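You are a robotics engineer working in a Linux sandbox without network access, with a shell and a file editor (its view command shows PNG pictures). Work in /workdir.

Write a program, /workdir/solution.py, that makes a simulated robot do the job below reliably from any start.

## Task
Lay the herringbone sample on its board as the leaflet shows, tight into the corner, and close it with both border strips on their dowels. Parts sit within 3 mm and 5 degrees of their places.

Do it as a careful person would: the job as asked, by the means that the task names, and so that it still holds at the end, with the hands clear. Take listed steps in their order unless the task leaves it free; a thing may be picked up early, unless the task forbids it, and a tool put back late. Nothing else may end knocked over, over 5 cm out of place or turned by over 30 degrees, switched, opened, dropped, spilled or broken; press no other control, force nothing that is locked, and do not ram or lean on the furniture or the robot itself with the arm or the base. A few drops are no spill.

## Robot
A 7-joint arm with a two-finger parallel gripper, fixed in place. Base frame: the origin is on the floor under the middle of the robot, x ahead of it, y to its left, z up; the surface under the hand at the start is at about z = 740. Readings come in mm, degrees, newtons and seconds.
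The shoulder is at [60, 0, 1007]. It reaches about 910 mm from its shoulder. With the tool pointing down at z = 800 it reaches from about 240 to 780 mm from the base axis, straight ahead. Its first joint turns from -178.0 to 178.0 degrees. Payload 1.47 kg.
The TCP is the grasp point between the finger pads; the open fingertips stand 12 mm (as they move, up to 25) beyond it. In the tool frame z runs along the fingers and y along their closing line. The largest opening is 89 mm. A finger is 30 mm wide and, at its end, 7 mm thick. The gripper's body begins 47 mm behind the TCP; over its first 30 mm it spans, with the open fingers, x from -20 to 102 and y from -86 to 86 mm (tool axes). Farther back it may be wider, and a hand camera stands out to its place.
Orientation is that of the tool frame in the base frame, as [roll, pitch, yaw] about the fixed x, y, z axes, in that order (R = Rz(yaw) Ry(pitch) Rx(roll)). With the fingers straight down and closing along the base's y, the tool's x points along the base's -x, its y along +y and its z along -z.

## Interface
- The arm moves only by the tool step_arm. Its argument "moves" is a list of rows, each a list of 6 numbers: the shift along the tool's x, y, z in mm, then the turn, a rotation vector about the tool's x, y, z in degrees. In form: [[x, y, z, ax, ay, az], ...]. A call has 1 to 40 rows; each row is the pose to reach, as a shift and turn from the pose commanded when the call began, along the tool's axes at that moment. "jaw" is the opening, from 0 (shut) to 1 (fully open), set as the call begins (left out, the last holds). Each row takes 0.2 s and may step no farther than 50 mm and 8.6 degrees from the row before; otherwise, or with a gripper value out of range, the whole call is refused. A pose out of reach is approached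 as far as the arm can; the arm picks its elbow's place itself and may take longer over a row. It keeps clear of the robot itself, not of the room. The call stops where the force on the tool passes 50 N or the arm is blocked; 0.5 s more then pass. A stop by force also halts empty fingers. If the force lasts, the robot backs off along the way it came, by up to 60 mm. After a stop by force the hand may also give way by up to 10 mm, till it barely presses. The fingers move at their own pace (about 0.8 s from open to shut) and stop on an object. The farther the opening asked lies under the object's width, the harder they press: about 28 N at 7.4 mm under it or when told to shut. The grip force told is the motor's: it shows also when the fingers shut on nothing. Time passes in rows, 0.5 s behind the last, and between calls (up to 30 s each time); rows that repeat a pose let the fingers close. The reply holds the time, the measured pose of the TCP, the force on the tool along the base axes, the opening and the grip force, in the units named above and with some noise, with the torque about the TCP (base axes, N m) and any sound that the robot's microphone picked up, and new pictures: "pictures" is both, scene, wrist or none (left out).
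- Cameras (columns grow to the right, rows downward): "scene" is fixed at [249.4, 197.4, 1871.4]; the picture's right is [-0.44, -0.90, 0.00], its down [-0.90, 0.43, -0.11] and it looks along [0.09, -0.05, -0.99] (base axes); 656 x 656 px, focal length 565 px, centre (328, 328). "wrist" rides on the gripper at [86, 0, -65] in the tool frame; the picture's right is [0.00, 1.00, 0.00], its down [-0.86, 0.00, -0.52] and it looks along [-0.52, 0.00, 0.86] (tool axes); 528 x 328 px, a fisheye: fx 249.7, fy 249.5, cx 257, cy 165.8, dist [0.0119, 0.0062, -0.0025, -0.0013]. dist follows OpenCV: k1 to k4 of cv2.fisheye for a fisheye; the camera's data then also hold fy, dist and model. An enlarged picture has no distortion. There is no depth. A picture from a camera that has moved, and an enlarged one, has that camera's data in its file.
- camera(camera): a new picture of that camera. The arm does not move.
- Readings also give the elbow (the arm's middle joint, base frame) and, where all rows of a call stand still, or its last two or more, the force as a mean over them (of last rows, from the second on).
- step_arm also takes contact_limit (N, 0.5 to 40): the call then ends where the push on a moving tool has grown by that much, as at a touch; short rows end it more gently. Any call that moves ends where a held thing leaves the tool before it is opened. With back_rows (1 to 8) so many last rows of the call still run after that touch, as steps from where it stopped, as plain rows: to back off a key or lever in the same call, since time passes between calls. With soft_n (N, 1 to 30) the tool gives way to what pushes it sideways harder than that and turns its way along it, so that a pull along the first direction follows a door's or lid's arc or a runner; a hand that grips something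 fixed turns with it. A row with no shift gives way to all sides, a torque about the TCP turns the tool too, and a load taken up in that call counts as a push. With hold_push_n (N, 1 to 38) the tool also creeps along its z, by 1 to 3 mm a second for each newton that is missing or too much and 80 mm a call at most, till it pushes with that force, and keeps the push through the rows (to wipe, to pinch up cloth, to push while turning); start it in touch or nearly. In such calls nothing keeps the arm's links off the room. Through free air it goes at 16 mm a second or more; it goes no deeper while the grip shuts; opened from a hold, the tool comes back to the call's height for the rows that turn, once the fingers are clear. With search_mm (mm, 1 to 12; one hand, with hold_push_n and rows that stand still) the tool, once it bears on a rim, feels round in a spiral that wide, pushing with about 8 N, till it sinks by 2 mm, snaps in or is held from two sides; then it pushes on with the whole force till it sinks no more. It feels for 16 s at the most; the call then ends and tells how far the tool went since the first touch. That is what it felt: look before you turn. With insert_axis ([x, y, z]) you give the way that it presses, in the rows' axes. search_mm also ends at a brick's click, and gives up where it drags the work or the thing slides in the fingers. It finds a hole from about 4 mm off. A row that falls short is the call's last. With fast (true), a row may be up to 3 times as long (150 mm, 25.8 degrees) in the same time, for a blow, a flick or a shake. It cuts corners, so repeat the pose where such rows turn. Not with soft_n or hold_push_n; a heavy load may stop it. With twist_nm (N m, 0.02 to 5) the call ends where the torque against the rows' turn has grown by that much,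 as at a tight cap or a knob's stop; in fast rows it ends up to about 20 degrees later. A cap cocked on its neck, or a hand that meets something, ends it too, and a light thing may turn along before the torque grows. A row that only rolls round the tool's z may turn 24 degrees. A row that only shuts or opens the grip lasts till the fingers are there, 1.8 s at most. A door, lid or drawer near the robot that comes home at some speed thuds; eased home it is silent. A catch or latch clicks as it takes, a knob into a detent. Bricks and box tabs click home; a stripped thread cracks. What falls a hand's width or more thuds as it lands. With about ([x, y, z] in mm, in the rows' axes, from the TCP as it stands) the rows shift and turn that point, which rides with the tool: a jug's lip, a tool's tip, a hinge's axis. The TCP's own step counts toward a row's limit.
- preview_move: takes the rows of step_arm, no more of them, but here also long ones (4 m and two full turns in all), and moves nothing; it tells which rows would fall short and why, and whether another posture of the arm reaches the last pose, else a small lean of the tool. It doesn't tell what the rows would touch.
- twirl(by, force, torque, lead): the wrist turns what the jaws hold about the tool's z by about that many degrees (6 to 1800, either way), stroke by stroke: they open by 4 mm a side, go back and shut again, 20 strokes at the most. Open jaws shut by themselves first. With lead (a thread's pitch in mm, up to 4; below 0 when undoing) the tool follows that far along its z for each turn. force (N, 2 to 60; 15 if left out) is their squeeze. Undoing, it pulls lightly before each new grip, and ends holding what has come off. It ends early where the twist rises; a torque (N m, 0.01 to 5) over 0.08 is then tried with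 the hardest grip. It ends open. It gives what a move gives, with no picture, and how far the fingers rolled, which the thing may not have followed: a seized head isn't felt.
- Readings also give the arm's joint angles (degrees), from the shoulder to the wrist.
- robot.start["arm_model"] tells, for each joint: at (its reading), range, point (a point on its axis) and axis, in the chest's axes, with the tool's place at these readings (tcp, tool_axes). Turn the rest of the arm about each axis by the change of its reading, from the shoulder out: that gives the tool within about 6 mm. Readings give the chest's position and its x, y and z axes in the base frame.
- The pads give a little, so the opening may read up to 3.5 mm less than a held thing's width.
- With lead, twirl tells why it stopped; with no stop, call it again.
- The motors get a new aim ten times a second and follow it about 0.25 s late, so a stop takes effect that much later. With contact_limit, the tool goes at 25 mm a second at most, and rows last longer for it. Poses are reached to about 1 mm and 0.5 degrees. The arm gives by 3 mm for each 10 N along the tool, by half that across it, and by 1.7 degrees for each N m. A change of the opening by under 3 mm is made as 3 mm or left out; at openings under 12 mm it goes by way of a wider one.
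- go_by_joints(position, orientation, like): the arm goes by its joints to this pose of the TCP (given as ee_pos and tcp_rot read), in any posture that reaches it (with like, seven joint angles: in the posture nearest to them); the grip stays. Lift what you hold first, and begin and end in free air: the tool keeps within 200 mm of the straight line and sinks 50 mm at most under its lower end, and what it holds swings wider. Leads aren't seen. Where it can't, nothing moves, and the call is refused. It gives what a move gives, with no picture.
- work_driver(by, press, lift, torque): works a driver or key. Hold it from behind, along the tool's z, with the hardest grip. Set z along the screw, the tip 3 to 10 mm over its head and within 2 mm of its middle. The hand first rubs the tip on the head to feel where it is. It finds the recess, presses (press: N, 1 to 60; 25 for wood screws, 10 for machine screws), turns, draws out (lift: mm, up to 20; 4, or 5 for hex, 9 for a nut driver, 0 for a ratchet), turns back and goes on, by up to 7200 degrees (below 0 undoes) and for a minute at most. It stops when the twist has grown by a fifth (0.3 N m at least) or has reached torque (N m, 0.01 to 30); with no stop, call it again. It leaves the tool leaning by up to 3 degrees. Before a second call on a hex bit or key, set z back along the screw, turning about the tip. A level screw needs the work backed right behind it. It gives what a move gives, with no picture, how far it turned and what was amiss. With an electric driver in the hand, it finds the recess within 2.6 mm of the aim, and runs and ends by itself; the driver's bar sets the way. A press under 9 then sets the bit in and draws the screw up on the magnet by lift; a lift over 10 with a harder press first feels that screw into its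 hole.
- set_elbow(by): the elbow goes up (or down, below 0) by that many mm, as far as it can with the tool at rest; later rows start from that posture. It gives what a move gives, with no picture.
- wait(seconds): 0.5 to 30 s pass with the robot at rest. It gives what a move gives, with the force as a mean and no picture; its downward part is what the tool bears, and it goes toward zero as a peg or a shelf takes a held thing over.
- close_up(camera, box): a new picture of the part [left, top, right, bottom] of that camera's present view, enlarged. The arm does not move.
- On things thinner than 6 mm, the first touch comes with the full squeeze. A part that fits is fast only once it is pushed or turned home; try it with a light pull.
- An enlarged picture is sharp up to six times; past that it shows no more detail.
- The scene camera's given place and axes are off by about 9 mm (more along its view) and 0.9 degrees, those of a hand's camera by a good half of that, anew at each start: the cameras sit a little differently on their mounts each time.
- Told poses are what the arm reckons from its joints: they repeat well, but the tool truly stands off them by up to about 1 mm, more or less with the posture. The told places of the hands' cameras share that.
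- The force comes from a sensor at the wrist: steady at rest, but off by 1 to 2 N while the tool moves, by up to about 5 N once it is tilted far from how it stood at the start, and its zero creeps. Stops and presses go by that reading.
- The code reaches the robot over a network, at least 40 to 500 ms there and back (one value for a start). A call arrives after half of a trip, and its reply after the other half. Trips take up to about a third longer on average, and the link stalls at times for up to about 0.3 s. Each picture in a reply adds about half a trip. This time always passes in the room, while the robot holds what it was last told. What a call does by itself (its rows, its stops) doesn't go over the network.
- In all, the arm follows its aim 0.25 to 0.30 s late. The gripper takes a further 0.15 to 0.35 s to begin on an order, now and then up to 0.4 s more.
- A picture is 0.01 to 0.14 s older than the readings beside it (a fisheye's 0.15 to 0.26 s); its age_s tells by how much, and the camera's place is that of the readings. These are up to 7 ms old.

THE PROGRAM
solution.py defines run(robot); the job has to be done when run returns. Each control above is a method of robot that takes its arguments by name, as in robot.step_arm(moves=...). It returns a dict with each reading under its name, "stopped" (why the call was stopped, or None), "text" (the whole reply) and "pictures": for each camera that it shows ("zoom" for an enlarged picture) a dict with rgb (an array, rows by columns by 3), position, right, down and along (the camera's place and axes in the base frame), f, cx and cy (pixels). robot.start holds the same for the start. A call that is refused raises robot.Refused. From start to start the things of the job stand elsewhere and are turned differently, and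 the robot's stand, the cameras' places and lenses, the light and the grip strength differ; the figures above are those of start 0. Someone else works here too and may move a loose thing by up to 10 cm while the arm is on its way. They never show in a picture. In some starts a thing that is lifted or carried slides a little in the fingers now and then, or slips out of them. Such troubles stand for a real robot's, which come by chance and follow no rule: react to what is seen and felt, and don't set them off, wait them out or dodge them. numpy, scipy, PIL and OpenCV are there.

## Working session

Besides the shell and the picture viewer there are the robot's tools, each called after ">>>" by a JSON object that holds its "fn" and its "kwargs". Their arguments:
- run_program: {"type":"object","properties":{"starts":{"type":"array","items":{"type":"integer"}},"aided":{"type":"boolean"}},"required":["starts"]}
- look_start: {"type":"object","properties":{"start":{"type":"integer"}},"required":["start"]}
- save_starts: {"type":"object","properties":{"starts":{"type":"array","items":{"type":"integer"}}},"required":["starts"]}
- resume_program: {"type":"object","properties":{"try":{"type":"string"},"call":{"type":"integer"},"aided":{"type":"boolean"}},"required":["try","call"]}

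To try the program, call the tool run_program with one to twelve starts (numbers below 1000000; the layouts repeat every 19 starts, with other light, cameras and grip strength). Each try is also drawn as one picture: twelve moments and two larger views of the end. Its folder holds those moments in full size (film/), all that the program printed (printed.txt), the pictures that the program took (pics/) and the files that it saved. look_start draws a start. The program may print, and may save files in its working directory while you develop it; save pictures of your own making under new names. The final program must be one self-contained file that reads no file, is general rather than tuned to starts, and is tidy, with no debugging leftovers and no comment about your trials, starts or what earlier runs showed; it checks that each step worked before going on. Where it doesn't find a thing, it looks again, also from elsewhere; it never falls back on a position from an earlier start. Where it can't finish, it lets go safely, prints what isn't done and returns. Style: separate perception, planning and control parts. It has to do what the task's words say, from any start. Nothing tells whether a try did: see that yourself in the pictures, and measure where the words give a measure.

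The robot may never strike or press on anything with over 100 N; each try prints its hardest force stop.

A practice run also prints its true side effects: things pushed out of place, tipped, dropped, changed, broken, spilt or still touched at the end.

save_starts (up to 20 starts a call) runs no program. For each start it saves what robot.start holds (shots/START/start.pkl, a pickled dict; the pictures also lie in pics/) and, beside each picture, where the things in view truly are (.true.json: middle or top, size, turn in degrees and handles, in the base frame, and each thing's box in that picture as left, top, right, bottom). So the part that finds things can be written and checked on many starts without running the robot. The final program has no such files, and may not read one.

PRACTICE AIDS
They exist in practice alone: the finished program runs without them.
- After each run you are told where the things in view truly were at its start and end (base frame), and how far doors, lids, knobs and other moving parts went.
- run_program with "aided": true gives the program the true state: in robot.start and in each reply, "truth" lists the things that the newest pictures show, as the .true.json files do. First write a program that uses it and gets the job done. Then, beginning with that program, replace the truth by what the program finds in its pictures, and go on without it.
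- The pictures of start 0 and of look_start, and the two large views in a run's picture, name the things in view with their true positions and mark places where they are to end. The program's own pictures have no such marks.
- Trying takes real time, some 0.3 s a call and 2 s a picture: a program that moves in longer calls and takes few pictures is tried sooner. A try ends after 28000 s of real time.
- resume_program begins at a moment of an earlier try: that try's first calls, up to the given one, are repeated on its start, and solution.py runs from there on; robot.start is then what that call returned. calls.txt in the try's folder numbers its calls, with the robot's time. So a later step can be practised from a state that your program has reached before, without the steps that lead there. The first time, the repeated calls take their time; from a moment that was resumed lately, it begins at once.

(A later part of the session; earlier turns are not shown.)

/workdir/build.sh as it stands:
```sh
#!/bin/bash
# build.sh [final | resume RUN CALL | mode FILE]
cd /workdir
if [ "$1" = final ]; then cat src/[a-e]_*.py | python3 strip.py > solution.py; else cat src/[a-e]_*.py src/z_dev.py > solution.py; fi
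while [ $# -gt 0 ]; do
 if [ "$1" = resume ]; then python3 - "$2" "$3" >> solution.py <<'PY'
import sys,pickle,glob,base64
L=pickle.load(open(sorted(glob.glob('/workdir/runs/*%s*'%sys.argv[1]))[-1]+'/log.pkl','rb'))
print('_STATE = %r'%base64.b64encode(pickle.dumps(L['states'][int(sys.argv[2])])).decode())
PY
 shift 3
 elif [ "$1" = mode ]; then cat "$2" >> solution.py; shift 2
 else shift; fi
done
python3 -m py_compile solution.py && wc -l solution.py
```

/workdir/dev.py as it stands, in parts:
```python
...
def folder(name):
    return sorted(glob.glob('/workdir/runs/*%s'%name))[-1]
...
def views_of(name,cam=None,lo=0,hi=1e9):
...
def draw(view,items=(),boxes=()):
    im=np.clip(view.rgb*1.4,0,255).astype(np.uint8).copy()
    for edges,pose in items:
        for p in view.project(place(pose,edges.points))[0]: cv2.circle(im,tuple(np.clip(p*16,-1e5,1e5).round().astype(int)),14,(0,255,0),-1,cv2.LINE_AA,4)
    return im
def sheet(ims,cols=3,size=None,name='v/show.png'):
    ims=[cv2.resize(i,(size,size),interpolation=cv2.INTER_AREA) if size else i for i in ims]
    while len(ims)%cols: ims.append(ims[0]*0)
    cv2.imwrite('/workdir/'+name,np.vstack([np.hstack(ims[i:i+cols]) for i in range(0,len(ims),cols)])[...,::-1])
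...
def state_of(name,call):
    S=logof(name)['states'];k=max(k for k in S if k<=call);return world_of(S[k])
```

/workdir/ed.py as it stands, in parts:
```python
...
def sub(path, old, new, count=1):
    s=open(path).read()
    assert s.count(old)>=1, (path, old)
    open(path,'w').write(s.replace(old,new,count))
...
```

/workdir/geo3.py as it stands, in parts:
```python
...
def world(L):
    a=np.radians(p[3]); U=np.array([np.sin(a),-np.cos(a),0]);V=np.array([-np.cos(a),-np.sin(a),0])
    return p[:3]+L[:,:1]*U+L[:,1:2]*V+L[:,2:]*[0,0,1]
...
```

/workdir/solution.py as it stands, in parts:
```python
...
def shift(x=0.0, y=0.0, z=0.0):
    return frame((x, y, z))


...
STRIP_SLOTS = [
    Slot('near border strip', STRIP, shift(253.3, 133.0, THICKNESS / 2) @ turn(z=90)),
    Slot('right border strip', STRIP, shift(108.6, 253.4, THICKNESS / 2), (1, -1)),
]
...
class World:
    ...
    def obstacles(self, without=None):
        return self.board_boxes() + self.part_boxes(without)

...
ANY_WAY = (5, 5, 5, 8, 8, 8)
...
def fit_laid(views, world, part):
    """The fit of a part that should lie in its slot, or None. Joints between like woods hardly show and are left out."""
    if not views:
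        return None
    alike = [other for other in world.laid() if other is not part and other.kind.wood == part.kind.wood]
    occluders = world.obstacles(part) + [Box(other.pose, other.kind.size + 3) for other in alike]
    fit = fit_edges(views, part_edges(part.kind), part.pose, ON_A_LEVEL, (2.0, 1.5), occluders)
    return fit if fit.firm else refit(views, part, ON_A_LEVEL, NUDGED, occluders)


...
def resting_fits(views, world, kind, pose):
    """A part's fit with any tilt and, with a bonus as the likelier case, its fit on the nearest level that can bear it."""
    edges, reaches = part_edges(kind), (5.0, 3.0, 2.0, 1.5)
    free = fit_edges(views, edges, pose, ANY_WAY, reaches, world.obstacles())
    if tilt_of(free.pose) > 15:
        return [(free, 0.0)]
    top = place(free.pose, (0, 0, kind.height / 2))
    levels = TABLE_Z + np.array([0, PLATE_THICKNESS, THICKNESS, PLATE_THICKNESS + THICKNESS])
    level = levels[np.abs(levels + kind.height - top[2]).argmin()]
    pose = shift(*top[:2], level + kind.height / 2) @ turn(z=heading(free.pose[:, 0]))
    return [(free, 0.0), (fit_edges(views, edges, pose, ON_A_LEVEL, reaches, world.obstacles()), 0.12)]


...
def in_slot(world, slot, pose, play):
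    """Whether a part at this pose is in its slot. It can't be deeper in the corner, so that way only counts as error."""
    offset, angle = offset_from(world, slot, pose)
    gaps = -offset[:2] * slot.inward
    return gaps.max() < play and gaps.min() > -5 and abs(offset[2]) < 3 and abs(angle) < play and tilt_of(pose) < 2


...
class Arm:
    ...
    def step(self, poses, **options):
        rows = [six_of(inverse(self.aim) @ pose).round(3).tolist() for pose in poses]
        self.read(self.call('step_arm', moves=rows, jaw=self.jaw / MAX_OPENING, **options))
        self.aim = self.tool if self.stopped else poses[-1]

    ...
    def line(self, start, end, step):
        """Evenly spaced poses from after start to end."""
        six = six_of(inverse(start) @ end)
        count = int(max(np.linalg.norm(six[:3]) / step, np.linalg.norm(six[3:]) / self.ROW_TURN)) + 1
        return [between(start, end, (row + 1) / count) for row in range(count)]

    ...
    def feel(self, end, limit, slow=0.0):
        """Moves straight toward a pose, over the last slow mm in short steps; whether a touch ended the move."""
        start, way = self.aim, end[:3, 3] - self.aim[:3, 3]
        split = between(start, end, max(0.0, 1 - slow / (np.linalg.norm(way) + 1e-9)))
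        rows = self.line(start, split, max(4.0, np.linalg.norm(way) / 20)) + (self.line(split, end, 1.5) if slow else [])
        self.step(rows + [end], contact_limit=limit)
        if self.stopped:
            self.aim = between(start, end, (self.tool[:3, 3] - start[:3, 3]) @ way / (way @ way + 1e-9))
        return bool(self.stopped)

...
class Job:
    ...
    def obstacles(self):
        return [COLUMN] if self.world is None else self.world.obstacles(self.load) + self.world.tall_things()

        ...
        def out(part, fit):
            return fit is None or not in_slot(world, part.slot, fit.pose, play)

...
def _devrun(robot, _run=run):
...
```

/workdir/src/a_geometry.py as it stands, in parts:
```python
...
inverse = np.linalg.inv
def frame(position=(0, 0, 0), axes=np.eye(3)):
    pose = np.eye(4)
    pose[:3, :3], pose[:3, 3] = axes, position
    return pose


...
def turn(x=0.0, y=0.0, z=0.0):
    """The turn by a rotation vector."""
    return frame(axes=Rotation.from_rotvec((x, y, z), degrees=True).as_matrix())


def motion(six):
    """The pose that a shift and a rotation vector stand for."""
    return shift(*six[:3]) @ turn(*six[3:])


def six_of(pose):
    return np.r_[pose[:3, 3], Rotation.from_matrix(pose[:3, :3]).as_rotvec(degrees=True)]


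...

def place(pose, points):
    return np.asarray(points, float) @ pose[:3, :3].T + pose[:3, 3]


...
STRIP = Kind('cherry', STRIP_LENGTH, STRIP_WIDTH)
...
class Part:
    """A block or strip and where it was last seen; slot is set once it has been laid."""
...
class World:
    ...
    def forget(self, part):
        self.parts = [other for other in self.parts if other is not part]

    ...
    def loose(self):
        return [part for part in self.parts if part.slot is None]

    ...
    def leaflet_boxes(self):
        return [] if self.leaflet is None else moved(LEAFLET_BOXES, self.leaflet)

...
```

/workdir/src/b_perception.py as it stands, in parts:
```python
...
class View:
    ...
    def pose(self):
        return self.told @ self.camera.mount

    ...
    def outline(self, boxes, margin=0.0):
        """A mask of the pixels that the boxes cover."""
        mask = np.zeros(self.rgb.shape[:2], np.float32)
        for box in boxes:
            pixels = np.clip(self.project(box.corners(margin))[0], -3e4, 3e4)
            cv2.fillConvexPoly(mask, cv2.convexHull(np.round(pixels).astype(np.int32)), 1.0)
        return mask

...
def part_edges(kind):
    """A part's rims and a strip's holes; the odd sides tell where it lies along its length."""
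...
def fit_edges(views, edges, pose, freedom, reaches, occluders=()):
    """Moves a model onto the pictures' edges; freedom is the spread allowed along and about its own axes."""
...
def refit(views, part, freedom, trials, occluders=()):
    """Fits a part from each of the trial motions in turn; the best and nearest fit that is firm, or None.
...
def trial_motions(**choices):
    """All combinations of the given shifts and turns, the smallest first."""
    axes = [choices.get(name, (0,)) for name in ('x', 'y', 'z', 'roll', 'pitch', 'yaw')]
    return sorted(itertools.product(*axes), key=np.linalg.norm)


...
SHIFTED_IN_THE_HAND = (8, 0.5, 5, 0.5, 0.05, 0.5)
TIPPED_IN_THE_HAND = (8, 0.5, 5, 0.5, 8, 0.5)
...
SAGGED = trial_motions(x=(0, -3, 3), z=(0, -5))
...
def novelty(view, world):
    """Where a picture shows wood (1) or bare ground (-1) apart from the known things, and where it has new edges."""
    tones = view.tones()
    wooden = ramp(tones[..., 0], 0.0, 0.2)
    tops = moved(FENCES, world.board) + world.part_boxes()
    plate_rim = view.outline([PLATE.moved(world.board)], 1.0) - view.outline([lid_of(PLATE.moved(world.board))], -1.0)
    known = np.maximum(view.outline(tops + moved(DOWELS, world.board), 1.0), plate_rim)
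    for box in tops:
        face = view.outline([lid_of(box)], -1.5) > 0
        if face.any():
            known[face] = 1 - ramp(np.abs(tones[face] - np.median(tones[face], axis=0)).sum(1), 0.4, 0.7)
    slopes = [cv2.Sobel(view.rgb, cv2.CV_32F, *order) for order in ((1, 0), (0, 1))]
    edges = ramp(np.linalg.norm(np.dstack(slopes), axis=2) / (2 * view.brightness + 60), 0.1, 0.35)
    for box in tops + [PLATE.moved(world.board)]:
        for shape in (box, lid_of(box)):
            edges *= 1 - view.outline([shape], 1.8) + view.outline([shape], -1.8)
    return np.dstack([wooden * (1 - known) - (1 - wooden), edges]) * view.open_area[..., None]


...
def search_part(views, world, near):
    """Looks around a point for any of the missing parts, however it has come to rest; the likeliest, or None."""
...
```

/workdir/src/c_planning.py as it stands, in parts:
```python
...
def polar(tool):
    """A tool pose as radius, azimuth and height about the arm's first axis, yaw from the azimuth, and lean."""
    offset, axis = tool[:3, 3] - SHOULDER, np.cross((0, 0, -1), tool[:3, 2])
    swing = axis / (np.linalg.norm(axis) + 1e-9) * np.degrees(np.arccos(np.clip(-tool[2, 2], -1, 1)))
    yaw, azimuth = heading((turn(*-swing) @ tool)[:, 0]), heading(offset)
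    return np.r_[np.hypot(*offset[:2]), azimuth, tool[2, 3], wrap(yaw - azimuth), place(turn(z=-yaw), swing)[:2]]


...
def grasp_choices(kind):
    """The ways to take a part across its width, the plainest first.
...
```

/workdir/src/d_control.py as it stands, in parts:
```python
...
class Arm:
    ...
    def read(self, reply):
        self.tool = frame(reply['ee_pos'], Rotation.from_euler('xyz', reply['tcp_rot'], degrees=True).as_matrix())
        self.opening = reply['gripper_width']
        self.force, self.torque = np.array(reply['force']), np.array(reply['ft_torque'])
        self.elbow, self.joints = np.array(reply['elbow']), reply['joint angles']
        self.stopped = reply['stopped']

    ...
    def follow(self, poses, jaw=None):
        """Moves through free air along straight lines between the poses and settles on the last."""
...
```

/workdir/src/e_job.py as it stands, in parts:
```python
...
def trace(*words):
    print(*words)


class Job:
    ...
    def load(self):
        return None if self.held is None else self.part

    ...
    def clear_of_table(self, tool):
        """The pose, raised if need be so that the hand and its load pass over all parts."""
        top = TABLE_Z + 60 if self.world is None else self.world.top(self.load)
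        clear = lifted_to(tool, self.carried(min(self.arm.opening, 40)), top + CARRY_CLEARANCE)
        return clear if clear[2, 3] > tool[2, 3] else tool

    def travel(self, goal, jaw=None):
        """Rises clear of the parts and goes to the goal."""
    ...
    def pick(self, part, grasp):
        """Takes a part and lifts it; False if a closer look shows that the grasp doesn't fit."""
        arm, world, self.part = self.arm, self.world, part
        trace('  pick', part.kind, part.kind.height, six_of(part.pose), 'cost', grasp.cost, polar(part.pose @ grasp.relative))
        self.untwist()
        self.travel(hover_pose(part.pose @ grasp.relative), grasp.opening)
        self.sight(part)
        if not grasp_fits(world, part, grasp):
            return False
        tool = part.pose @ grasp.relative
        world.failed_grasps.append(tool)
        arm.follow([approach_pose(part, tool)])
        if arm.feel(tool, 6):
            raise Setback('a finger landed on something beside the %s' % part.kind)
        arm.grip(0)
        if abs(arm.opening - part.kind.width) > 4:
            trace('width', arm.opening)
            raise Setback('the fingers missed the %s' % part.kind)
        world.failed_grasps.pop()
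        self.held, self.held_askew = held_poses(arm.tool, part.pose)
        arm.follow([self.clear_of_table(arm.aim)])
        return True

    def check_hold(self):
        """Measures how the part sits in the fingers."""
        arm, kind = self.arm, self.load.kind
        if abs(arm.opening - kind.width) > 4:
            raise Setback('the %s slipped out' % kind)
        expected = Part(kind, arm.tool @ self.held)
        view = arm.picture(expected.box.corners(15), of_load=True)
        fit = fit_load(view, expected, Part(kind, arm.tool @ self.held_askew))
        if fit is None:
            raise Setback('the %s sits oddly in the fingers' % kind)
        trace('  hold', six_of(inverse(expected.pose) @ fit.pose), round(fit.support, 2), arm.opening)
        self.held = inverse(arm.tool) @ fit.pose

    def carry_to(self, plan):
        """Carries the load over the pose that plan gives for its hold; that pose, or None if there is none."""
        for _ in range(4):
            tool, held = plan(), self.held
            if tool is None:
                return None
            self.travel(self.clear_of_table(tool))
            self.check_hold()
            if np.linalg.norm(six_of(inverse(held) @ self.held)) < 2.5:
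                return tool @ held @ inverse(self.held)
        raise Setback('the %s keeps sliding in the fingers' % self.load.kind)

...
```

```bash
cd /workdir; cat dev.py t_hold.py ed.py strip.py calls.py; grep -n -B12 -A6 "not where it was" runs/024_start11/trace.txt | cut -c1-190 | head -120
```

```text
import time,pickle,glob,sys,os
exec(''.join(open(f).read() for f in sorted(glob.glob('/workdir/src/[a-e]_*.py'))))
np.set_printoptions(precision=1,suppress=True,linewidth=170)
def folder(name):
    return sorted(glob.glob('/workdir/runs/*%s'%name))[-1]
def logof(name): return pickle.load(open(folder(name)+'/log.pkl','rb'))
def decode(d):
    d=dict(d);d['pictures']={k:dict(p,rgb=cv2.imdecode(p['rgb'],1)) for k,p in d['pictures'].items()};return d
def views_of(name,cam=None,lo=0,hi=1e9):
    L=logof(name);cam=cam or Camera();V={};last=L['start']
    for i,(n,kw,d) in enumerate(L['log']):
        if isinstance(d,str): continue
        if n=='close_up':
            if lo<=i+1<=hi:
                T=frame(last['ee_pos'],Rotation.from_euler('xyz',last['tcp_rot'],degrees=True).as_matrix());w=last['gripper_width']
                V[i+1]=v=View(decode(d)['pictures']['zoom'],cam,moved([PALM]+([] if last['grip_force']>10 and w>10 else finger_boxes(w)+link_boxes(w)),T));v.tool=T;v.opening=w
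        elif 'ee_pos' in d: last=d
    return V,cam
def draw(view,items=(),boxes=()):
    im=np.clip(view.rgb*1.4,0,255).astype(np.uint8).copy()
    for edges,pose in items:
        for p in view.project(place(pose,edges.points))[0]: cv2.circle(im,tuple(np.clip(p*16,-1e5,1e5).round().astype(int)),14,(0,255,0),-1,cv2.LINE_AA,4)
    return im
def sheet(ims,cols=3,size=None,name='v/show.png'):
    ims=[cv2.resize(i,(size,size),interpolation=cv2.INTER_AREA) if size else i for i in ims]
    while len(ims)%cols: ims.append(ims[0]*0)
    cv2.imwrite('/workdir/'+name,np.vstack([np.hstack(ims[i:i+cols]) for i in range(0,len(ims),cols)])[...,::-1])
class End(Exception): pass
class Replay:
    class Refused(Exception): pass
    def __init__(s,name,stop=None):
        L=logof(name);s.start=L['start'];s.log=L['log'][:stop];s.i=0
    def __getattr__(s,name):
        def call(**kw):
            if s.i>=len(s.log): raise End('end')
            n,k,d=s.log[s.i]
            if n!=name: raise End('diverged at %d: %s for %s'%(s.i,name,n))
            s.i+=1
            if isinstance(d,str): raise s.Refused(d)
            return decode(d)
        return call
def replay(name,stop=None,quiet=True):
    r=Replay(name,stop);job=Job(r)
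    globals()['trace']=(lambda *a:None) if quiet else (lambda *a:print('[%d]'%r.i,*a))
    try: job.set_up();job.lay_all()
    except (End,Failure) as e: print('replay:',e)
    return job

def world_of(d):
    w=World(d['board']);w.leaflet=d['leaflet'];w.table=d.get('table',d.get('spread'));cam=Camera();cam.mount=d['mount'];cam.white=d['white']
    w.parts=[Part(Kind(*p[:4]),p[4],None if p[5] is None else SLOTS[p[5]]) for p in d['parts']]
    return w,cam
def state_of(name,call):
    S=logof(name)['states'];k=max(k for k in S if k<=call);return world_of(S[k])
from dev import *
import re
R={}
for name in sys.argv[1:]:
    T=open(folder(name)+'/trace.txt').read();LL=logof(name);L=LL['log'];S=LL['states']
    _,cam=state_of(name,100)
    ks=list(map(int,re.findall(r'\[(\d+)\]   hold',T)))
    for k in ks:
        k0=max(c for c in S if c<=k-1);w,_=world_of(S[k0])
        d=[l[2] for l in L[k0:k] if l[0]=='step_arm' and l[2]['grip_force']>10 and l[2]['gripper_width']>10][0]
        t=frame(d['ee_pos'],Rotation.from_euler('xyz',d['tcp_rot'],degrees=True).as_matrix())
        p=min(w.loose(),key=lambda p:clearance([p.box],[Box(t@shift(z=20),np.ones(3))]))
        a,b=held_poses(t,p.pose);last=[l[2] for l in L[:k] if l[0]=='step_arm'][-1]
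        tool=frame(last['ee_pos'],Rotation.from_euler('xyz',last['tcp_rot'],degrees=True).as_matrix())
        v=View(decode(L[k-1][2])['pictures']['zoom'],cam,moved([PALM],tool))
        e=Part(p.kind,tool@a);f=fit_load(v,e,Part(p.kind,tool@b))
        s=f and six_of(inverse(e.pose)@f.pose)
        if f: R.setdefault(p.kind.length,[]).append(s)
        if f is None or np.linalg.norm(s)>3.2 or abs(s[4])>.1: print(name,k,p.kind,a[:3,3],round(tilt_of(a)),s,f and round(f.support,2))
for k,v in R.items(): print(k,len(v),np.median(v,0),np.std(v,0))
A,B,C,D,E=('/workdir/src/'+n+'.py' for n in ('a_geometry','b_perception','c_planning','d_control','e_job'))
def sub(path, old, new, count=1):
    s=open(path).read()
    assert s.count(old)>=1, (path, old)
    open(path,'w').write(s.replace(old,new,count))
def span(path,a,b,new):
    s=open(path).read();i=s.index(a);j=s.index(b,i) if b else len(s)
    open(path,'w').write(s[:i]+new+s[j:])
import sys, ast, re
src = sys.stdin.read(); lines = src.split('\n'); drop = set()
for node in ast.walk(ast.parse(src)):
    if isinstance(node, ast.Expr):
        v = node.value.body if isinstance(node.value, ast.IfExp) else node.value
        if isinstance(v, ast.Call) and getattr(v.func, 'id', '') == 'trace':
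            drop |= set(range(node.lineno, node.end_lineno + 1))
    if isinstance(node, ast.FunctionDef) and node.name == 'trace':
        drop |= set(range(node.lineno, node.end_lineno + 3))
out = '\n'.join(l for i, l in enumerate(lines, 1) if i not in drop)
assert 'trace' not in out
sys.stdout.write(out)
from dev import *
L=logof(sys.argv[1]);lo,hi=int(sys.argv[2]),int(sys.argv[3])
for i,(n,kw,d) in enumerate(L['log']):
    if not lo<=i+1<=hi: continue
    if isinstance(d,str): print(i+1,n,'REFUSED',d);continue
    if n=='close_up': print(i+1,'pic');continue
    m=kw.get('moves')
    print(i+1,n if not m else '%d rows %s'%(len(m),np.array(m[-1])),{k:round(v,2) for k,v in kw.items() if k in('contact_limit',)},'->',d['time'],d['ee_pos'],d['tcp_rot'],'F',d['force'],'w',d['gripper_width'],(d['stopped'] or '')[:int(sys.argv[4]) if len(sys.argv)>4 else 40], d['joint angles'] if len(sys.argv)>5 else '')
26-[84]     candidate long walnut block 19.0 2.37 0.43 [575.3  22.9 768.5   0.    0.  -20.2]
27-[84]     candidate long walnut block 19.0 2.17 0.45 [575.8  23.8 768.    8.8  -1.3 -19.9]
28-[84]     candidate long walnut block 19.0 2.37 0.43 [575.3  22.9 768.5   0.    0.  -20.3]
29-[84]     candidate long walnut block 19.0 2.21 0.47 [575.9  23.7 768.   -1.9 -11.9 159.6]
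30-[84]     candidate long walnut block 19.0 2.37 0.43 [575.2  22.9 768.5   0.    0.  159.8]
31-[84]     candidate long walnut block 19.0 2.31 0.49 [575.3  23.8 768.5  -2.1 -10.9 159.7]
32-[84]     candidate long walnut block 19.0 2.38 0.44 [575.4  22.8 768.5   0.    0.  159.7]
33-[84]     candidate long walnut block 40.0 1.96 0.45 [570.3  12.5 762.7 -11.6   3.  -20.8]
34-[84]     candidate long walnut block 40.0 2.12 0.36 [571.   14.7 760.    0.    0.  -21.6]
35-[84]   search 1.75 ('long walnut block', 40.0, array([572.7,  21.5, 775.8,  13.3,  70.8, 145.2]))
36-[84] long walnut block at row 2, column 1 2
37-[84]   pick long walnut block 40.0 [572.7  21.5 775.8  13.3  70.8 145.2] cost 0.0 [523.6   5.  795.6 -24.9 -52.1   0.6]
38:[86] Taking stock again: the long walnut block is not where it was.
39-[93]   search around [572.7  21.5 759. ] missing ['long walnut block']
40-[93]     candidate long walnut block 19.0 2.25 0.45 [574.2  20.9 769.7   1.   -5.9 -20.5]
41-[93]     candidate long walnut block 19.0 2.16 0.35 [575.3  19.7 768.5   0.    0.  -22.1]
42-[93]     candidate long walnut block 19.0 2.26 0.46 [574.2  20.9 769.8   0.5  -6.1 -20.4]
43-[93]     candidate long walnut block 19.0 2.16 0.34 [575.1  19.8 768.5   0.    0.  -22. ]
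44-[93]     candidate long walnut block 19.0 2.12 0.51 [576.1  23.5 768.   -1.7 -12.1 159.8]
--
353-[760]     candidate short walnut block 19.0 2.31 0.53 [ 498.6 -103.4  761.5    0.     0.   135.2]
354-[760]     candidate short walnut block 19.0 2.64 0.74 [ 500.5 -104.2  760.     4.6  -12.3  134.6]
355-[760]     candidate short walnut block 19.0 2.31 0.53 [ 498.6 -103.4  761.5    0.     0.   135.2]
356-[760]     candidate short walnut block 19.0 2.64 0.74 [ 500.5 -104.2  760.     4.6  -12.3  134.6]
357-[760]     candidate short walnut block 19.0 2.3 0.53 [ 498.6 -103.3  761.5    0.     0.   135.2]
358-[760]     candidate short walnut block 40.0 2.06 0.49 [ 500.2 -105.1  761.2  -31.6   18.4  -41.2]
359-[760]     candidate short walnut block 40.0 2.06 0.49 [ 500.2 -105.1  761.1  -31.6   18.4  -41.2]
360-[760]     candidate short walnut block 40.0 2.03 0.49 [ 500.4 -105.1  763.4   24.1   41.9  131.4]
361-[760]     candidate short walnut block 40.0 2.05 0.49 [ 500.2 -105.   761.1   23.    39.3  131.9]
362-[760]   search 2.64 ('short walnut block', 19.0, array([ 500.5, -104.2,  760. ,    4.6,  -12.3,  134.6]))
363-[760] short walnut block at row 5, column 4 3
364-[760]   pick short walnut block 19.0 [ 500.5 -104.2  760.     4.6  -12.3  134.6] cost 0.0 [453.4 -13.8 780.2 -31.2   7.5   7. ]
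365:[762] Taking stock again: the short walnut block is not where it was.
366-[769]   search around [ 500.5 -104.2  759. ] missing ['short walnut block']
367-[769]     candidate short walnut block 19.0 2.75 0.87 [ 500.7 -105.6  759.     9.7    3.3  -44.7]
368-[769]     candidate short walnut block 19.0 2.12 0.39 [ 500.2 -104.3  761.5    0.     0.   -42.7]
369-[769]     candidate short walnut block 19.0 2.75 0.87 [ 500.7 -105.6  759.     9.7    3.3  -44.7]
370-[769]     candidate short walnut block 19.0 2.12 0.39 [ 500.2 -104.2  761.5    0.     0.   -42.7]
371-[769]     candidate short walnut block 19.0 2.76 0.87 [ 500.7 -105.6  759.     4.   -12.   134.8]
--
524-[1098]   sight border strip [ 0.3 -0.8  0.3] 0.95
525-[1105] Taking stock again: INJECTED slip of the border strip.
526-[1113]   search around [606.6  61.1 759. ] missing ['border strip']
527-[1113]     candidate border strip 19.0 2.11 0.6 [652.1 135.6 782.7   1.5   0.1  16.3]
528-[1113]     candidate border strip 19.0 2.1 0.5 [651.9 136.3 780.5   0.    0.   16.3]
529-[1113]     candidate border strip 19.0 2.12 0.6 [653.2 136.  782.7   1.6   0.2  16.3]
530-[1113]     candidate border strip 19.0 2.1 0.5 [651.8 136.3 780.5   0.    0.   16.3]
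531-[1113]     candidate border strip 24.0 2.01 0.54 [653.9 130.2 778.2 -12.8  -1.9  16.3]
532-[1113]     candidate border strip 24.0 2.0 0.52 [653.6 130.1 778.2 -12.9  -1.9  16.3]
533-[1113]   search 2.12 ('border strip', 19.0, array([653.2, 136. , 782.7,   1.6,   0.2,  16.3]))
534-[1113] right border strip 4
535-[1113]   pick border strip 19.0 [653.2 136.  782.7   1.6   0.2  16.3] cost 0.0 [616.6  12.9 809.8   3.4   1.6  -0.1]
536:[1115] Taking stock again: the border strip is not where it was.
537-[1122]   search around [653.2 136.  759. ] missing ['border strip']
538-[1122]     candidate border strip 19.0 2.01 0.67 [652.2 136.  782.4   0.4  -0.2  16.3]
539-[1122]     candidate border strip 19.0 2.02 0.57 [651.8 136.  780.5   0.    0.   16.3]
540-[1122]     candidate border strip 19.0 2.03 0.57 [652.  136.1 780.5   0.    0.   16.2]
541-[1122]   search 2.03 ('border strip', 19.0, array([652. , 136.1, 780.5,   0. ,   0. ,  16.2]))
542-[1122] right border strip 5
543-[1122]   pick border strip 19.0 [652.  136.1 780.5   0.    0.   16.2] cost 0.0 [615.5  13.  807.6   3.2   0.    0. ]
544:[1124] Taking stock again: the border strip is not where it was.
545-[1131]   search around [652.  136.1 759. ] missing ['border strip']
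546-[1131]     candidate border strip 19.0 2.04 0.59 [652.3 136.1 780.5   0.    0.   16.3]
547-[1131]     candidate border strip 19.0 2.04 0.59 [652.3 136.1 780.5   0.    0.   16.2]
548-[1131]   search 2.04 ('border strip', 19.0, array([652.3, 136.1, 780.5,   0. ,   0. ,  16.2]))
549-[1131] right border strip 6
550-[1131]   pick border strip 19.0 [652.3 136.1 780.5   0.    0.   16.2] cost 0.0 [615.7  13.  807.6   3.3  -0.   -0. ]
551:[1133] Taking stock again: the border strip is not where it was.
552-[1140]   search around [652.3 136.1 759. ] missing ['border strip']
553-[1140]     candidate border strip 19.0 1.97 0.52 [652.4 136.6 780.5   0.    0.   16.3]
554-[1140]     candidate border strip 19.0 2.04 0.66 [654.1 136.7 782.7  -0.1  -0.1  16.3]
555-[1140]     candidate border strip 19.0 1.96 0.51 [652.4 136.6 780.5   0.    0.   16.3]
556-[1140]   search 2.04 ('border strip', 19.0, array([654.1, 136.7, 782.7,  -0.1,  -0.1,  16.3]))
557-[1140] right border strip 7
558-[1140]   pick border strip 19.0 [654.1 136.7 782.7  -0.1  -0.1  16.3] cost 0.0 [617.5  13.  809.8   3.3  -0.1  -0.1]
559:[1142] Taking stock again: the border strip is not where it was.
560-[1149]   search around [654.1 136.7 759. ] missing ['border strip']
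561-[1149]     candidate border strip 19.0 2.06 0.58 [652.6 136.1 780.5   0.    0.   16.2]
562-[1149]     candidate border strip 19.0 2.03 0.56 [652.3 136.1 780.5   0.    0.   16.2]
563-[1149]   search 2.06 ('border strip', 19.0, array([652.6, 136.1, 780.5,   0. ,   0. ,  16.2]))
564-[1149] right border strip 8
565-[1149]   pick border strip 19.0 [652.6 136.1 780.5   0.    0.   16.2] cost 0.0 [616.   13.  807.6   3.2   0.    0. ]
566:[1151] Taking stock again: the border strip is not where it was.
567-[1158]   search around [652.6 136.1 759. ] missing ['border strip']
568-[1158]   search 1.4 None
569-[1171] missing ['border strip']
570-[1178]   search around [718.9 152.8 759. ] missing ['border strip']
571-[1178]     candidate border strip 19.0 1.92 0.59 [673.2 142.3 780.5   0.    0.   16.2]
572-[1178]   search 1.92 ('border strip', 19.0, array([673.2, 142.3, 780.5,   0. ,   0. ,  16.2]))
573-[1178] right border strip 9
574-[1178]   pick border strip 19.0 [673.2 142.3 780.5   0.    0.   16.2] cost 0.0 [637.4  13.1 807.6   3.1  -0.    0. ]
575:[1180] Taking stock again: the border strip is not where it was.
576-[1187]   search around [673.2 142.3 759. ] missing ['border strip']
577-[1187]   search 1.4 None
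578-[1200] missing ['border strip']
579-[1207]   search around [719.4 152.8 759. ] missing ['border strip']
580-[1207]   search 1.4 None
581-[1214]   search around [553.1  81.1 759. ] missing ['border strip']
```

```bash
cd /workdir; sed -n 581,640p runs/024_start11/trace.txt | grep -v candidate | cut -c1-170; cat > t3.py <<'E'
from dev import *
w,cam=state_of('024_start11',1122)
V,_=views_of('024_start11',cam,1108,1125)
print(list(V))
P=Part(STRIP,motion([652.,136.1,780.5,0,0,16.2]))
sheet([draw(v,[(part_edges(STRIP),P.pose)]) for v in list(V.values())[:6]],3,520)
E
python3 t3.py
```

```text
[1214]   search around [553.1  81.1 759. ] missing ['border strip']
[1214]   search 2.42 ('border strip', 19.0, array([615.6, 124.9, 782.2,  -0.1,   0.1,  16.4]))
[1214] right border strip 10
[1214]   pick border strip 19.0 [615.6 124.9 782.2  -0.1   0.1  16.4] cost 0.0 [577.5  12.7 809.3   3.7  -0.1   0.1]
[1216]   sight border strip [0.8 1.1 0. ] 0.95
[1222]   hold [-0.7  0.7  2.9 -0.1 -2.3 -0.2] 0.82 23.9
[1224]   hold [-0.2 -0.1 -0.4  0.   0.  -0. ] 0.88 23.9
[1228]   above 24.0 [ 0.2  1.5  0.1 -0.2 -0.1  0.4] [-1.1 -2.4  0.7] [-1.2 -0.8 -2.3]
[1229]   seat True [ -0.3   1.4 -19.8  -0.1  -0.    0.2] [-1.  -1.5  1.8] [ 0.3 -0.5  0.8]
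[1231]   hold [-0.1  0.5 -0.2 -0.   0.  -0.1] 0.86 23.9
[1235]   above 21.3 [ 0.3  1.7  0.2 -0.   0.1  0.2] [ 0.4 -1.2  0.6] [-0.8 -0.4 -1.2]
[1236]   seat True [ -1.    1.1 -19.9  -0.    0.2   0.2] [-0.6 -1.5  1.7] [-0.3 -0.5 -0.3]
[1238]   hold [-0.3 -0.  -2.8  0.  -0.   0.1] 0.92 23.9
[1241]   above 17.5 [ 0.5  0.3  0.5  0.1  0.2 -0.2] [0.  0.  0.6] [-0.4 -0.3  0. ]
[1242]   seat True [ -0.7   0.4 -15.2   0.1   0.1  -0.1] [-0.4  0.5  0.8] [ 0.   0.  -0.3]
[1244]   hold [-0.3 -0.1  0.5  0.  -0.   0. ] 0.91 23.9
[1247]   above 17.5 [ 0.6  0.7 -1.5 -0.1  0.4 -0.1] [ 1.7 -2.   4.3] [-1.1  2.3 -1.1]
[1248]   seat True [ -0.8   0.9 -18.9   0.1   0.3  -0.1] [-0.8 -0.8  2.6] [ 0.7 -3.7  0.7]
[1250]   hold [ 0.5 -0.3  1.9  0.  -0.  -0.1] 0.85 23.9
[1254]   above 21.1 [-0.   0.4 -0.2  0.   0.   0.1] [ 0.3 -0.6  0.5] [-0.4 -0.1 -0.6]
[1255]   seat True [ -0.4   0.5 -19.2   0.   -0.2   0.1] [-1.1 -0.5  2.7] [ 0.4  0.9 -0.5]
[1257]   hold [-0.6  0.6  0.1 -0.1  0.   0.1] 0.88 23.9
[1261]   above 20.9 [ 0.7  1.   0.2 -0.1 -0.   0.3] [ 0.  -1.8  0.6] [-1.3 -0.7 -2. ]
[1262]   seat False [  0.1   0.8 -11.9  -0.2  -0.    0.1] [-1.8 -3.   2.2] [-0.2  0.   0.9]
[1263]   seat False [  0.1   0.8 -11.9  -0.2  -0.    0.1] [-1.8 -3.   2. ] [-0.2 -0.2  0.9]
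[1268]   press 12 True -0.7 [-0.6  0.   2.3]
[1272]   press 12 True -0.9 [-0.6  0.2  1. ]
[1276]   press 12 True -0.6 [ 0.  -0.1  1.2]
[1279]   laid right border strip [-0.1 -0.3  0. ] 0.137739174731621 0.92
[1293]   inspect [(10, array([ 0.3, -1.4]), 1.0), (12, array([ 0.3, -0.6]), 1.0)]
[1293] The sample is laid and closed with both border strips.
[1109, 1111, 1113, 1115, 1118, 1120, 1122, 1124]
```

View /workdir/v/show.png

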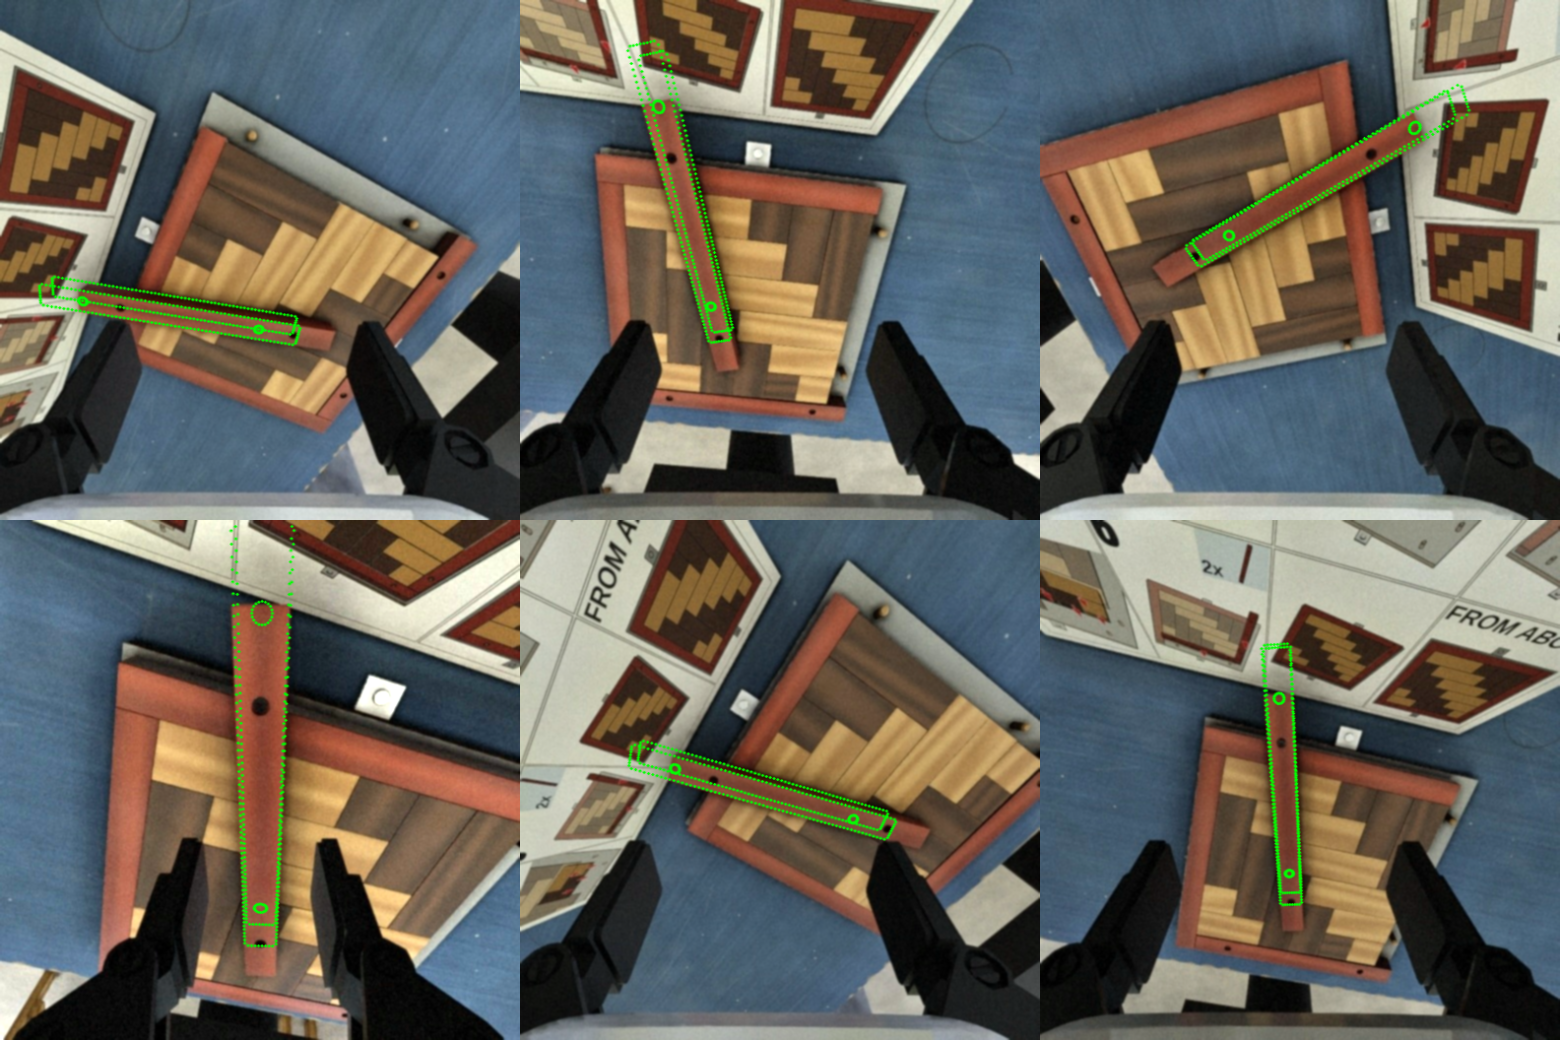

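```bash
cd /workdir; cat > t4.py <<'E'
from dev import *
import re
name=sys.argv[1];lo,hi=int(sys.argv[2]),int(sys.argv[3])
T=open(folder(name)+'/trace.txt').read()
w,cam=state_of(name,lo)
ks=[k for k in map(int,re.findall(r'\[(\d+)\]   hold',T)) if lo<=k<=hi]
V,_=views_of(name,cam,lo,hi)
g=grasp_choices(STRIP)[0];ims=[]
for k in ks:
    v=V[k];out=[]
    for rel in (inverse(g.relative),):
        e=Part(STRIP,v.tool@rel)
        a=refit([v],e,SHIFTED_IN_THE_HAND,SAGGED)
        fits=[fit_edges([v],part_edges(STRIP),e.pose@motion(t),TIPPED_IN_THE_HAND,(5.,3.,1.5)) for t in trial_motions(x=(0,-4,4),pitch=(0,-2,2))]
        b=max(fits,key=lambda f:f.support)
        for f in (a,fits[0],b):
            out+=[f and six_of(inverse(e.pose)@f.pose)[[0,2,4]],f and round(f.support,2),f and f.hits[1::2],'|']
    print(k,*out,b.sought[1::2])
    ims.append(draw(v,[(part_edges(STRIP),b.pose)]))
sheet([cv2.resize(i,(300,600)) for i in ims[:6]],6)
E
python3 t4.py 024_start5 756 850
```

```text
760 [ 0.9  0.4 -0. ] 0.96 [14 20] | [ 0.9  0.6 -0.1] 0.96 [14 20] | [ 0.9  0.6 -0.1] 0.96 [14 20] | [15 20]
767 [ 2.   1.6 -0. ] 0.95 [13 20] | [ 2.   1.6 -0.1] 0.95 [13 20] | [ 2.   1.6 -0.1] 0.95 [13 20] | [13 20]
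774 [2.7 2.  0. ] 0.96 [13 20] | [2.7 1.5 0.4] 0.96 [13 20] | [2.7 1.5 0.4] 0.96 [13 20] | [13 20]
780 [ 2.8  2.  -0. ] 0.87 [13 20] | [ 2.9  3.  -0.7] 0.89 [13 20] | [ 2.9  3.  -0.7] 0.9 [13 20] | [13 20]
787 [ 2.5  2.7 -0. ] 0.79 [13 20] | [ 2.6  4.2 -1. ] 0.82 [10 20] | [ 2.6  4.2 -1. ] 0.82 [10 20] | [12 20]
794 [ 2.6  2.8 -0. ] 0.94 [13 20] | [ 2.6  2.8 -0. ] 0.94 [13 20] | [ 2.6  2.8 -0. ] 0.94 [13 20] | [13 20]
801 [ 3.  3. -0.] 0.79 [12 20] | [ 3.2  5.  -1.3] 0.81 [ 9 20] | [ 3.2  5.  -1.3] 0.81 [ 9 20] | [11 20]
808 [ 2.6  2.9 -0. ] 0.96 [12 20] | [ 2.6  3.7 -0.5] 0.98 [12 20] | [ 2.6  3.7 -0.5] 0.98 [12 20] | [13 20]
815 [2.9 2.8 0. ] 0.94 [11 20] | [3.1 2.3 0.5] 0.95 [12 20] | [3.1 2.3 0.5] 0.95 [12 20] | [13 20]
822 [ 2.9  2.  -0. ] 0.95 [12 20] | [ 2.8  2.3 -0.3] 0.95 [12 20] | [ 3.4  2.4 -0.2] 0.95 [10 20] | [11 20]
828 [ 2.8  1.7 -0. ] 0.79 [11 20] | [ 3.   4.1 -1.5] 0.86 [11 20] | [ 3.   4.1 -1.5] 0.86 [11 20] | [11 20]
835 [ 2.8  1.7 -0. ] 0.9 [12 20] | [ 3.2  5.9 -2.6] 0.87 [ 6 20] | [ 3.2  5.9 -2.6] 0.87 [ 6 20] | [11 20]
842 [ 2.9  2.4 -0. ] 0.95 [13 20] | [ 2.8  3.4 -0.7] 0.96 [13 20] | [ 2.8  3.4 -0.7] 0.96 [13 20] | [13 20]
849 [2.7 2.9 0. ] 0.95 [13 20] | [2.7 2.9 0. ] 0.95 [13 20] | [2.7 2.9 0. ] 0.95 [13 20] | [13 20]
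```

View /workdir/v/show.png

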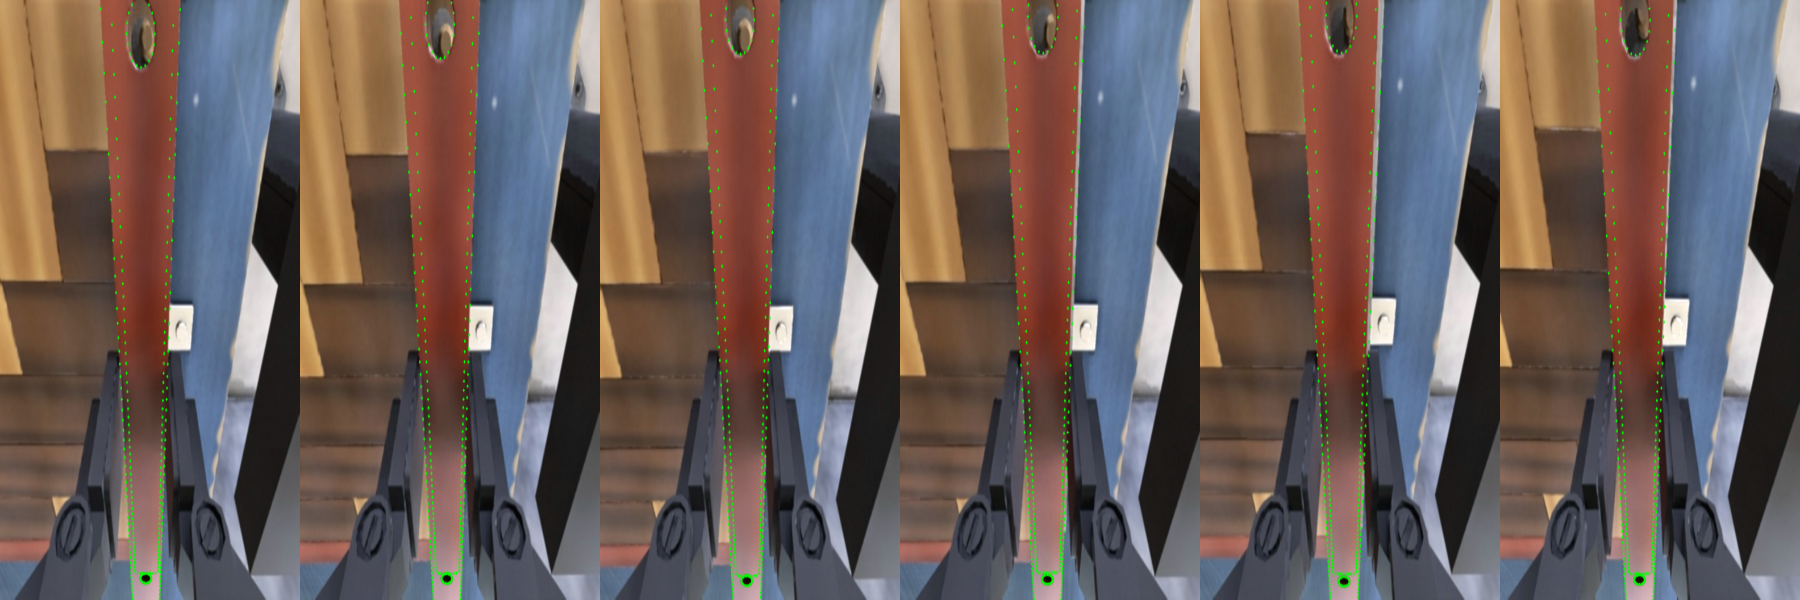

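```bash
cd /workdir; python3 - <<'E'
from ed import *
sub(B,"""    return np.dstack([wooden * (1 - known) - (1 - wooden), edges]) * view.open_area[..., None]""",
"""    usable = view.open_area * (1 - view.outline(world.leaflet_boxes()))
    return np.dstack([wooden * (1 - known) - (1 - wooden), edges]) * usable[..., None]""")
sub(A,'''def place(pose, points):''','''def spun(pose, angle):
    """The pose turned about the vertical through its own origin."""
    return frame(pose[:3, 3], turn(z=angle)[:3, :3] @ pose[:3, :3])


def place(pose, points):''')
sub(E,'''    def check_hold(self):
        """Measures how the part sits in the fingers."""
        arm, kind = self.arm, self.load.kind
        if abs''','''    def check_hold(self, tool):
        """Carries the load over a pose and measures how it sits in the fingers.

        For the picture it is turned a little, so that no edge of the board runs along its own.
        """
        arm, kind = self.arm, self.load.kind
        self.travel(self.clear_of_table(spun(tool, -np.copysign(10, polar(tool)[3]))))
        if abs''')
sub(E,'''            self.travel(self.clear_of_table(tool))
            self.check_hold()
''','''            self.check_hold(tool)
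''')
sub(E,'''            arm.follow([self.clear_of_table(arm.aim)])
            self.check_hold()
''','''            self.check_hold(tool)
''')
E
cat > t5.py <<'E'
from dev import *
import dev
for name,k in (('024_start11',1113),('024_start11',1122),('024_start11',1158),('024_start11',1178)):
    w,cam=state_of(name,1105)
    for p in w.loose(): w.forget(p)
    V,_=views_of(name,cam,k-5,k)
    t=time.time();p=search_part(list(V.values()),w,np.array([640,120,759.]));print(time.time()-t)
E
python3 t5.py | grep -v "24.0"
```

```text
    candidate border strip 19.0 1.97 0.7 [603.1 121.4 782.7   2.2   0.2  16.3]
    candidate border strip 19.0 1.96 0.55 [603.4 122.  780.5   0.    0.   16.3]
    candidate border strip 19.0 1.91 0.62 [587.3 116.8 782.7   2.6   0.1  16.3]
    candidate border strip 19.0 1.94 0.52 [586.9 117.2 780.5   0.    0.   16.3]
  search 1.97 ('border strip', 19.0, array([603.1, 121.4, 782.7,   2.2,   0.2,  16.3]))
3.4153029918670654
    candidate border strip 19.0 2.09 0.8 [607.6 123.  782.1   0.8  -0.4  16.3]
    candidate border strip 19.0 2.11 0.7 [607.1 123.  780.5   0.    0.   16.3]
    candidate border strip 19.0 2.09 0.8 [607.6 123.  782.1   0.8  -0.4  16.3]
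    candidate border strip 19.0 2.11 0.69 [607.1 123.  780.5   0.    0.   16.3]
  search 2.11 ('border strip', 19.0, array([607.1, 123. , 780.5,   0. ,   0. ,  16.3]))
2.9753384590148926
    candidate border strip 19.0 1.92 0.65 [606.6 124.6 780.9   8.6   0.8  16.2]
    candidate border strip 19.0 1.94 0.52 [607.2 123.5 780.5   0.    0.   16.2]
    candidate border strip 19.0 1.94 0.52 [607.2 123.5 780.5   0.    0.   16.2]
  search 1.94 ('border strip', 19.0, array([607.2, 123.5, 780.5,   0. ,   0. ,  16.2]))
2.7995574474334717
    candidate border strip 19.0 2.19 0.89 [615.7 125.6 781.6   1.1   0.   16.3]
    candidate border strip 19.0 2.29 0.85 [615.2 125.4 780.5   0.    0.   16.2]
    candidate border strip 19.0 2.2 0.9 [615.7 125.7 781.5   1.4   0.   16.3]
    candidate border strip 19.0 2.29 0.85 [615.2 125.4 780.5   0.    0.   16.2]
  search 2.29 ('border strip', 19.0, array([615.2, 125.4, 780.5,   0. ,   0. ,  16.2]))
2.915055751800537
```

```bash
cd /workdir; python3 - <<'E'
from ed import *
sub(B,'''    """A part's fit with any tilt and, with a bonus as the likelier case, its fit on the nearest level that can bear it."""
    edges, reaches = part_edges(kind), (5.0, 3.0, 2.0, 1.5)
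    free = fit_edges(views, edges, pose, ANY_WAY, reaches, world.obstacles())
''','''    """A part's fit with any tilt and, with a bonus as the likelier case, its fit on the nearest bearing level."""
    edges, reaches = part_edges(kind), (5.0, 3.0, 2.0, 1.5)
    slides = (0, -8, 8, -16, 16) if kind.flat == STRIP else (0,)
    free = max((fit_edges(views, edges, pose @ shift(x=slide), ANY_WAY, reaches, world.obstacles())
                for slide in slides), key=lambda fit: fit.support)
''')
sub(B,'''    """The fit of a part that should lie in its slot, or None. Joints between like woods hardly show and are left out."""''',
'''    """The fit of a part that should lie in its slot, or None. Joints of like woods hardly show and are left out."""''')
sub(C,'''    """Whether a part at this pose is in its slot. It can't be deeper in the corner, so that way only counts as error."""''',
'''    """Whether a part at this pose is in its slot. It can't be deeper in the corner; that is an error of measure."""''')
sub(D,'''        rows = self.line(start, split, max(4.0, np.linalg.norm(way) / 20)) + (self.line(split, end, 1.5) if slow else [])
        self.step(rows + [end], contact_limit=limit)''','''        rows = self.line(start, split, max(4.0, np.linalg.norm(way) / 20))
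        self.step(rows + (self.line(split, end, 1.5) if slow else []) + [end], contact_limit=limit)''')
E
python3 t5.py | grep "search"; ./build.sh final; awk 'length>120{print FILENAME": "FNR}' solution.py
cat > modes/seat.py <<'E'
def _seat(robot):
    rng = np.random.default_rng(int(abs(robot.start['ee_pos'][0] * 1000 + robot.start['ee_pos'][1] * 10)))
    seating = plan_seating; errors = {s: shift(*turn(z=rng.uniform(0, 360))[:3, 0] * 2.8) for s in STRIP_SLOTS}
    def off_seating(world, held, slot):
        tool = seating(world, held, slot)
        return None if tool is None else errors[slot] @ tool
    globals()['plan_seating'] = off_seating
    print('errors', [e[:2, 3] for e in errors.values()])
    try: _devrun.__defaults__[0](robot)
    finally: globals()['plan_seating'] = seating
_MODE = _seat
E
python3 - <<'E'
import pickle,numpy as np
for n in ('024_start5','024_start8'):
    L=pickle.load(open('/workdir/runs/%s/log.pkl'%n,'rb'));s=L['start']
    rng = np.random.default_rng(int(abs(s['ee_pos'][0] * 1000 + s['ee_pos'][1] * 10)))
    print(n,rng.uniform(0,360),rng.uniform(0,360),[k for k in L['states'] if 740<k<770])
E
grep -n "^74[4-8]" runs/024_start5/calls.txt | cut -c1-100; head -5 runs/024_start5/calls.txt | cut -c1-150
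```

```text
  search 2.1 ('border strip', 19.0, array([615.2, 125.1, 782.1,   1.6,   0. ,  16.3]))
  search 2.07 ('border strip', 19.0, array([615.7, 125.3, 782.1,   0.3,  -0.4,  16.3]))
  search 1.92 ('border strip', 19.0, array([615.4, 125.9, 780.5,   0. ,   0. ,  16.2]))
  search 2.29 ('border strip', 19.0, array([615.2, 125.4, 780.5,   0. ,   0. ,  16.2]))
1974 solution.py
024_start5 58.19835659395194 299.55529957073213 [746]
024_start8 340.91625179846955 110.61245556450774 [761]
744:744 1365.3 s step_arm
745:745 1366.9 s step_arm
746:746 1367.1 s close_up
747:747 1368.8 s set_elbow
748:748 1371.9 s step_arm
1 3.6 s go_by_joints
2 3.9 s close_up
3 10.1 s step_arm
4 10.3 s close_up
5 13.2 s step_arm
```

```bash
cd /workdir; cat > modes/seat.py <<'E'
def _seat(robot):
    angles = (58, 300)
    seating = plan_seating; errors = {s: shift(*turn(z=a)[:3, 0] * 2.8) for s, a in zip(STRIP_SLOTS, angles)}
    def off_seating(world, held, slot):
        tool = seating(world, held, slot)
        return None if tool is None else errors[slot] @ tool
    globals()['plan_seating'] = off_seating
    try: _devrun.__defaults__[0](robot)
    finally: globals()['plan_seating'] = seating
_MODE = _seat
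E
./build.sh resume 024_start5 746 mode modes/seat.py
```

```text
2063 solution.py
```

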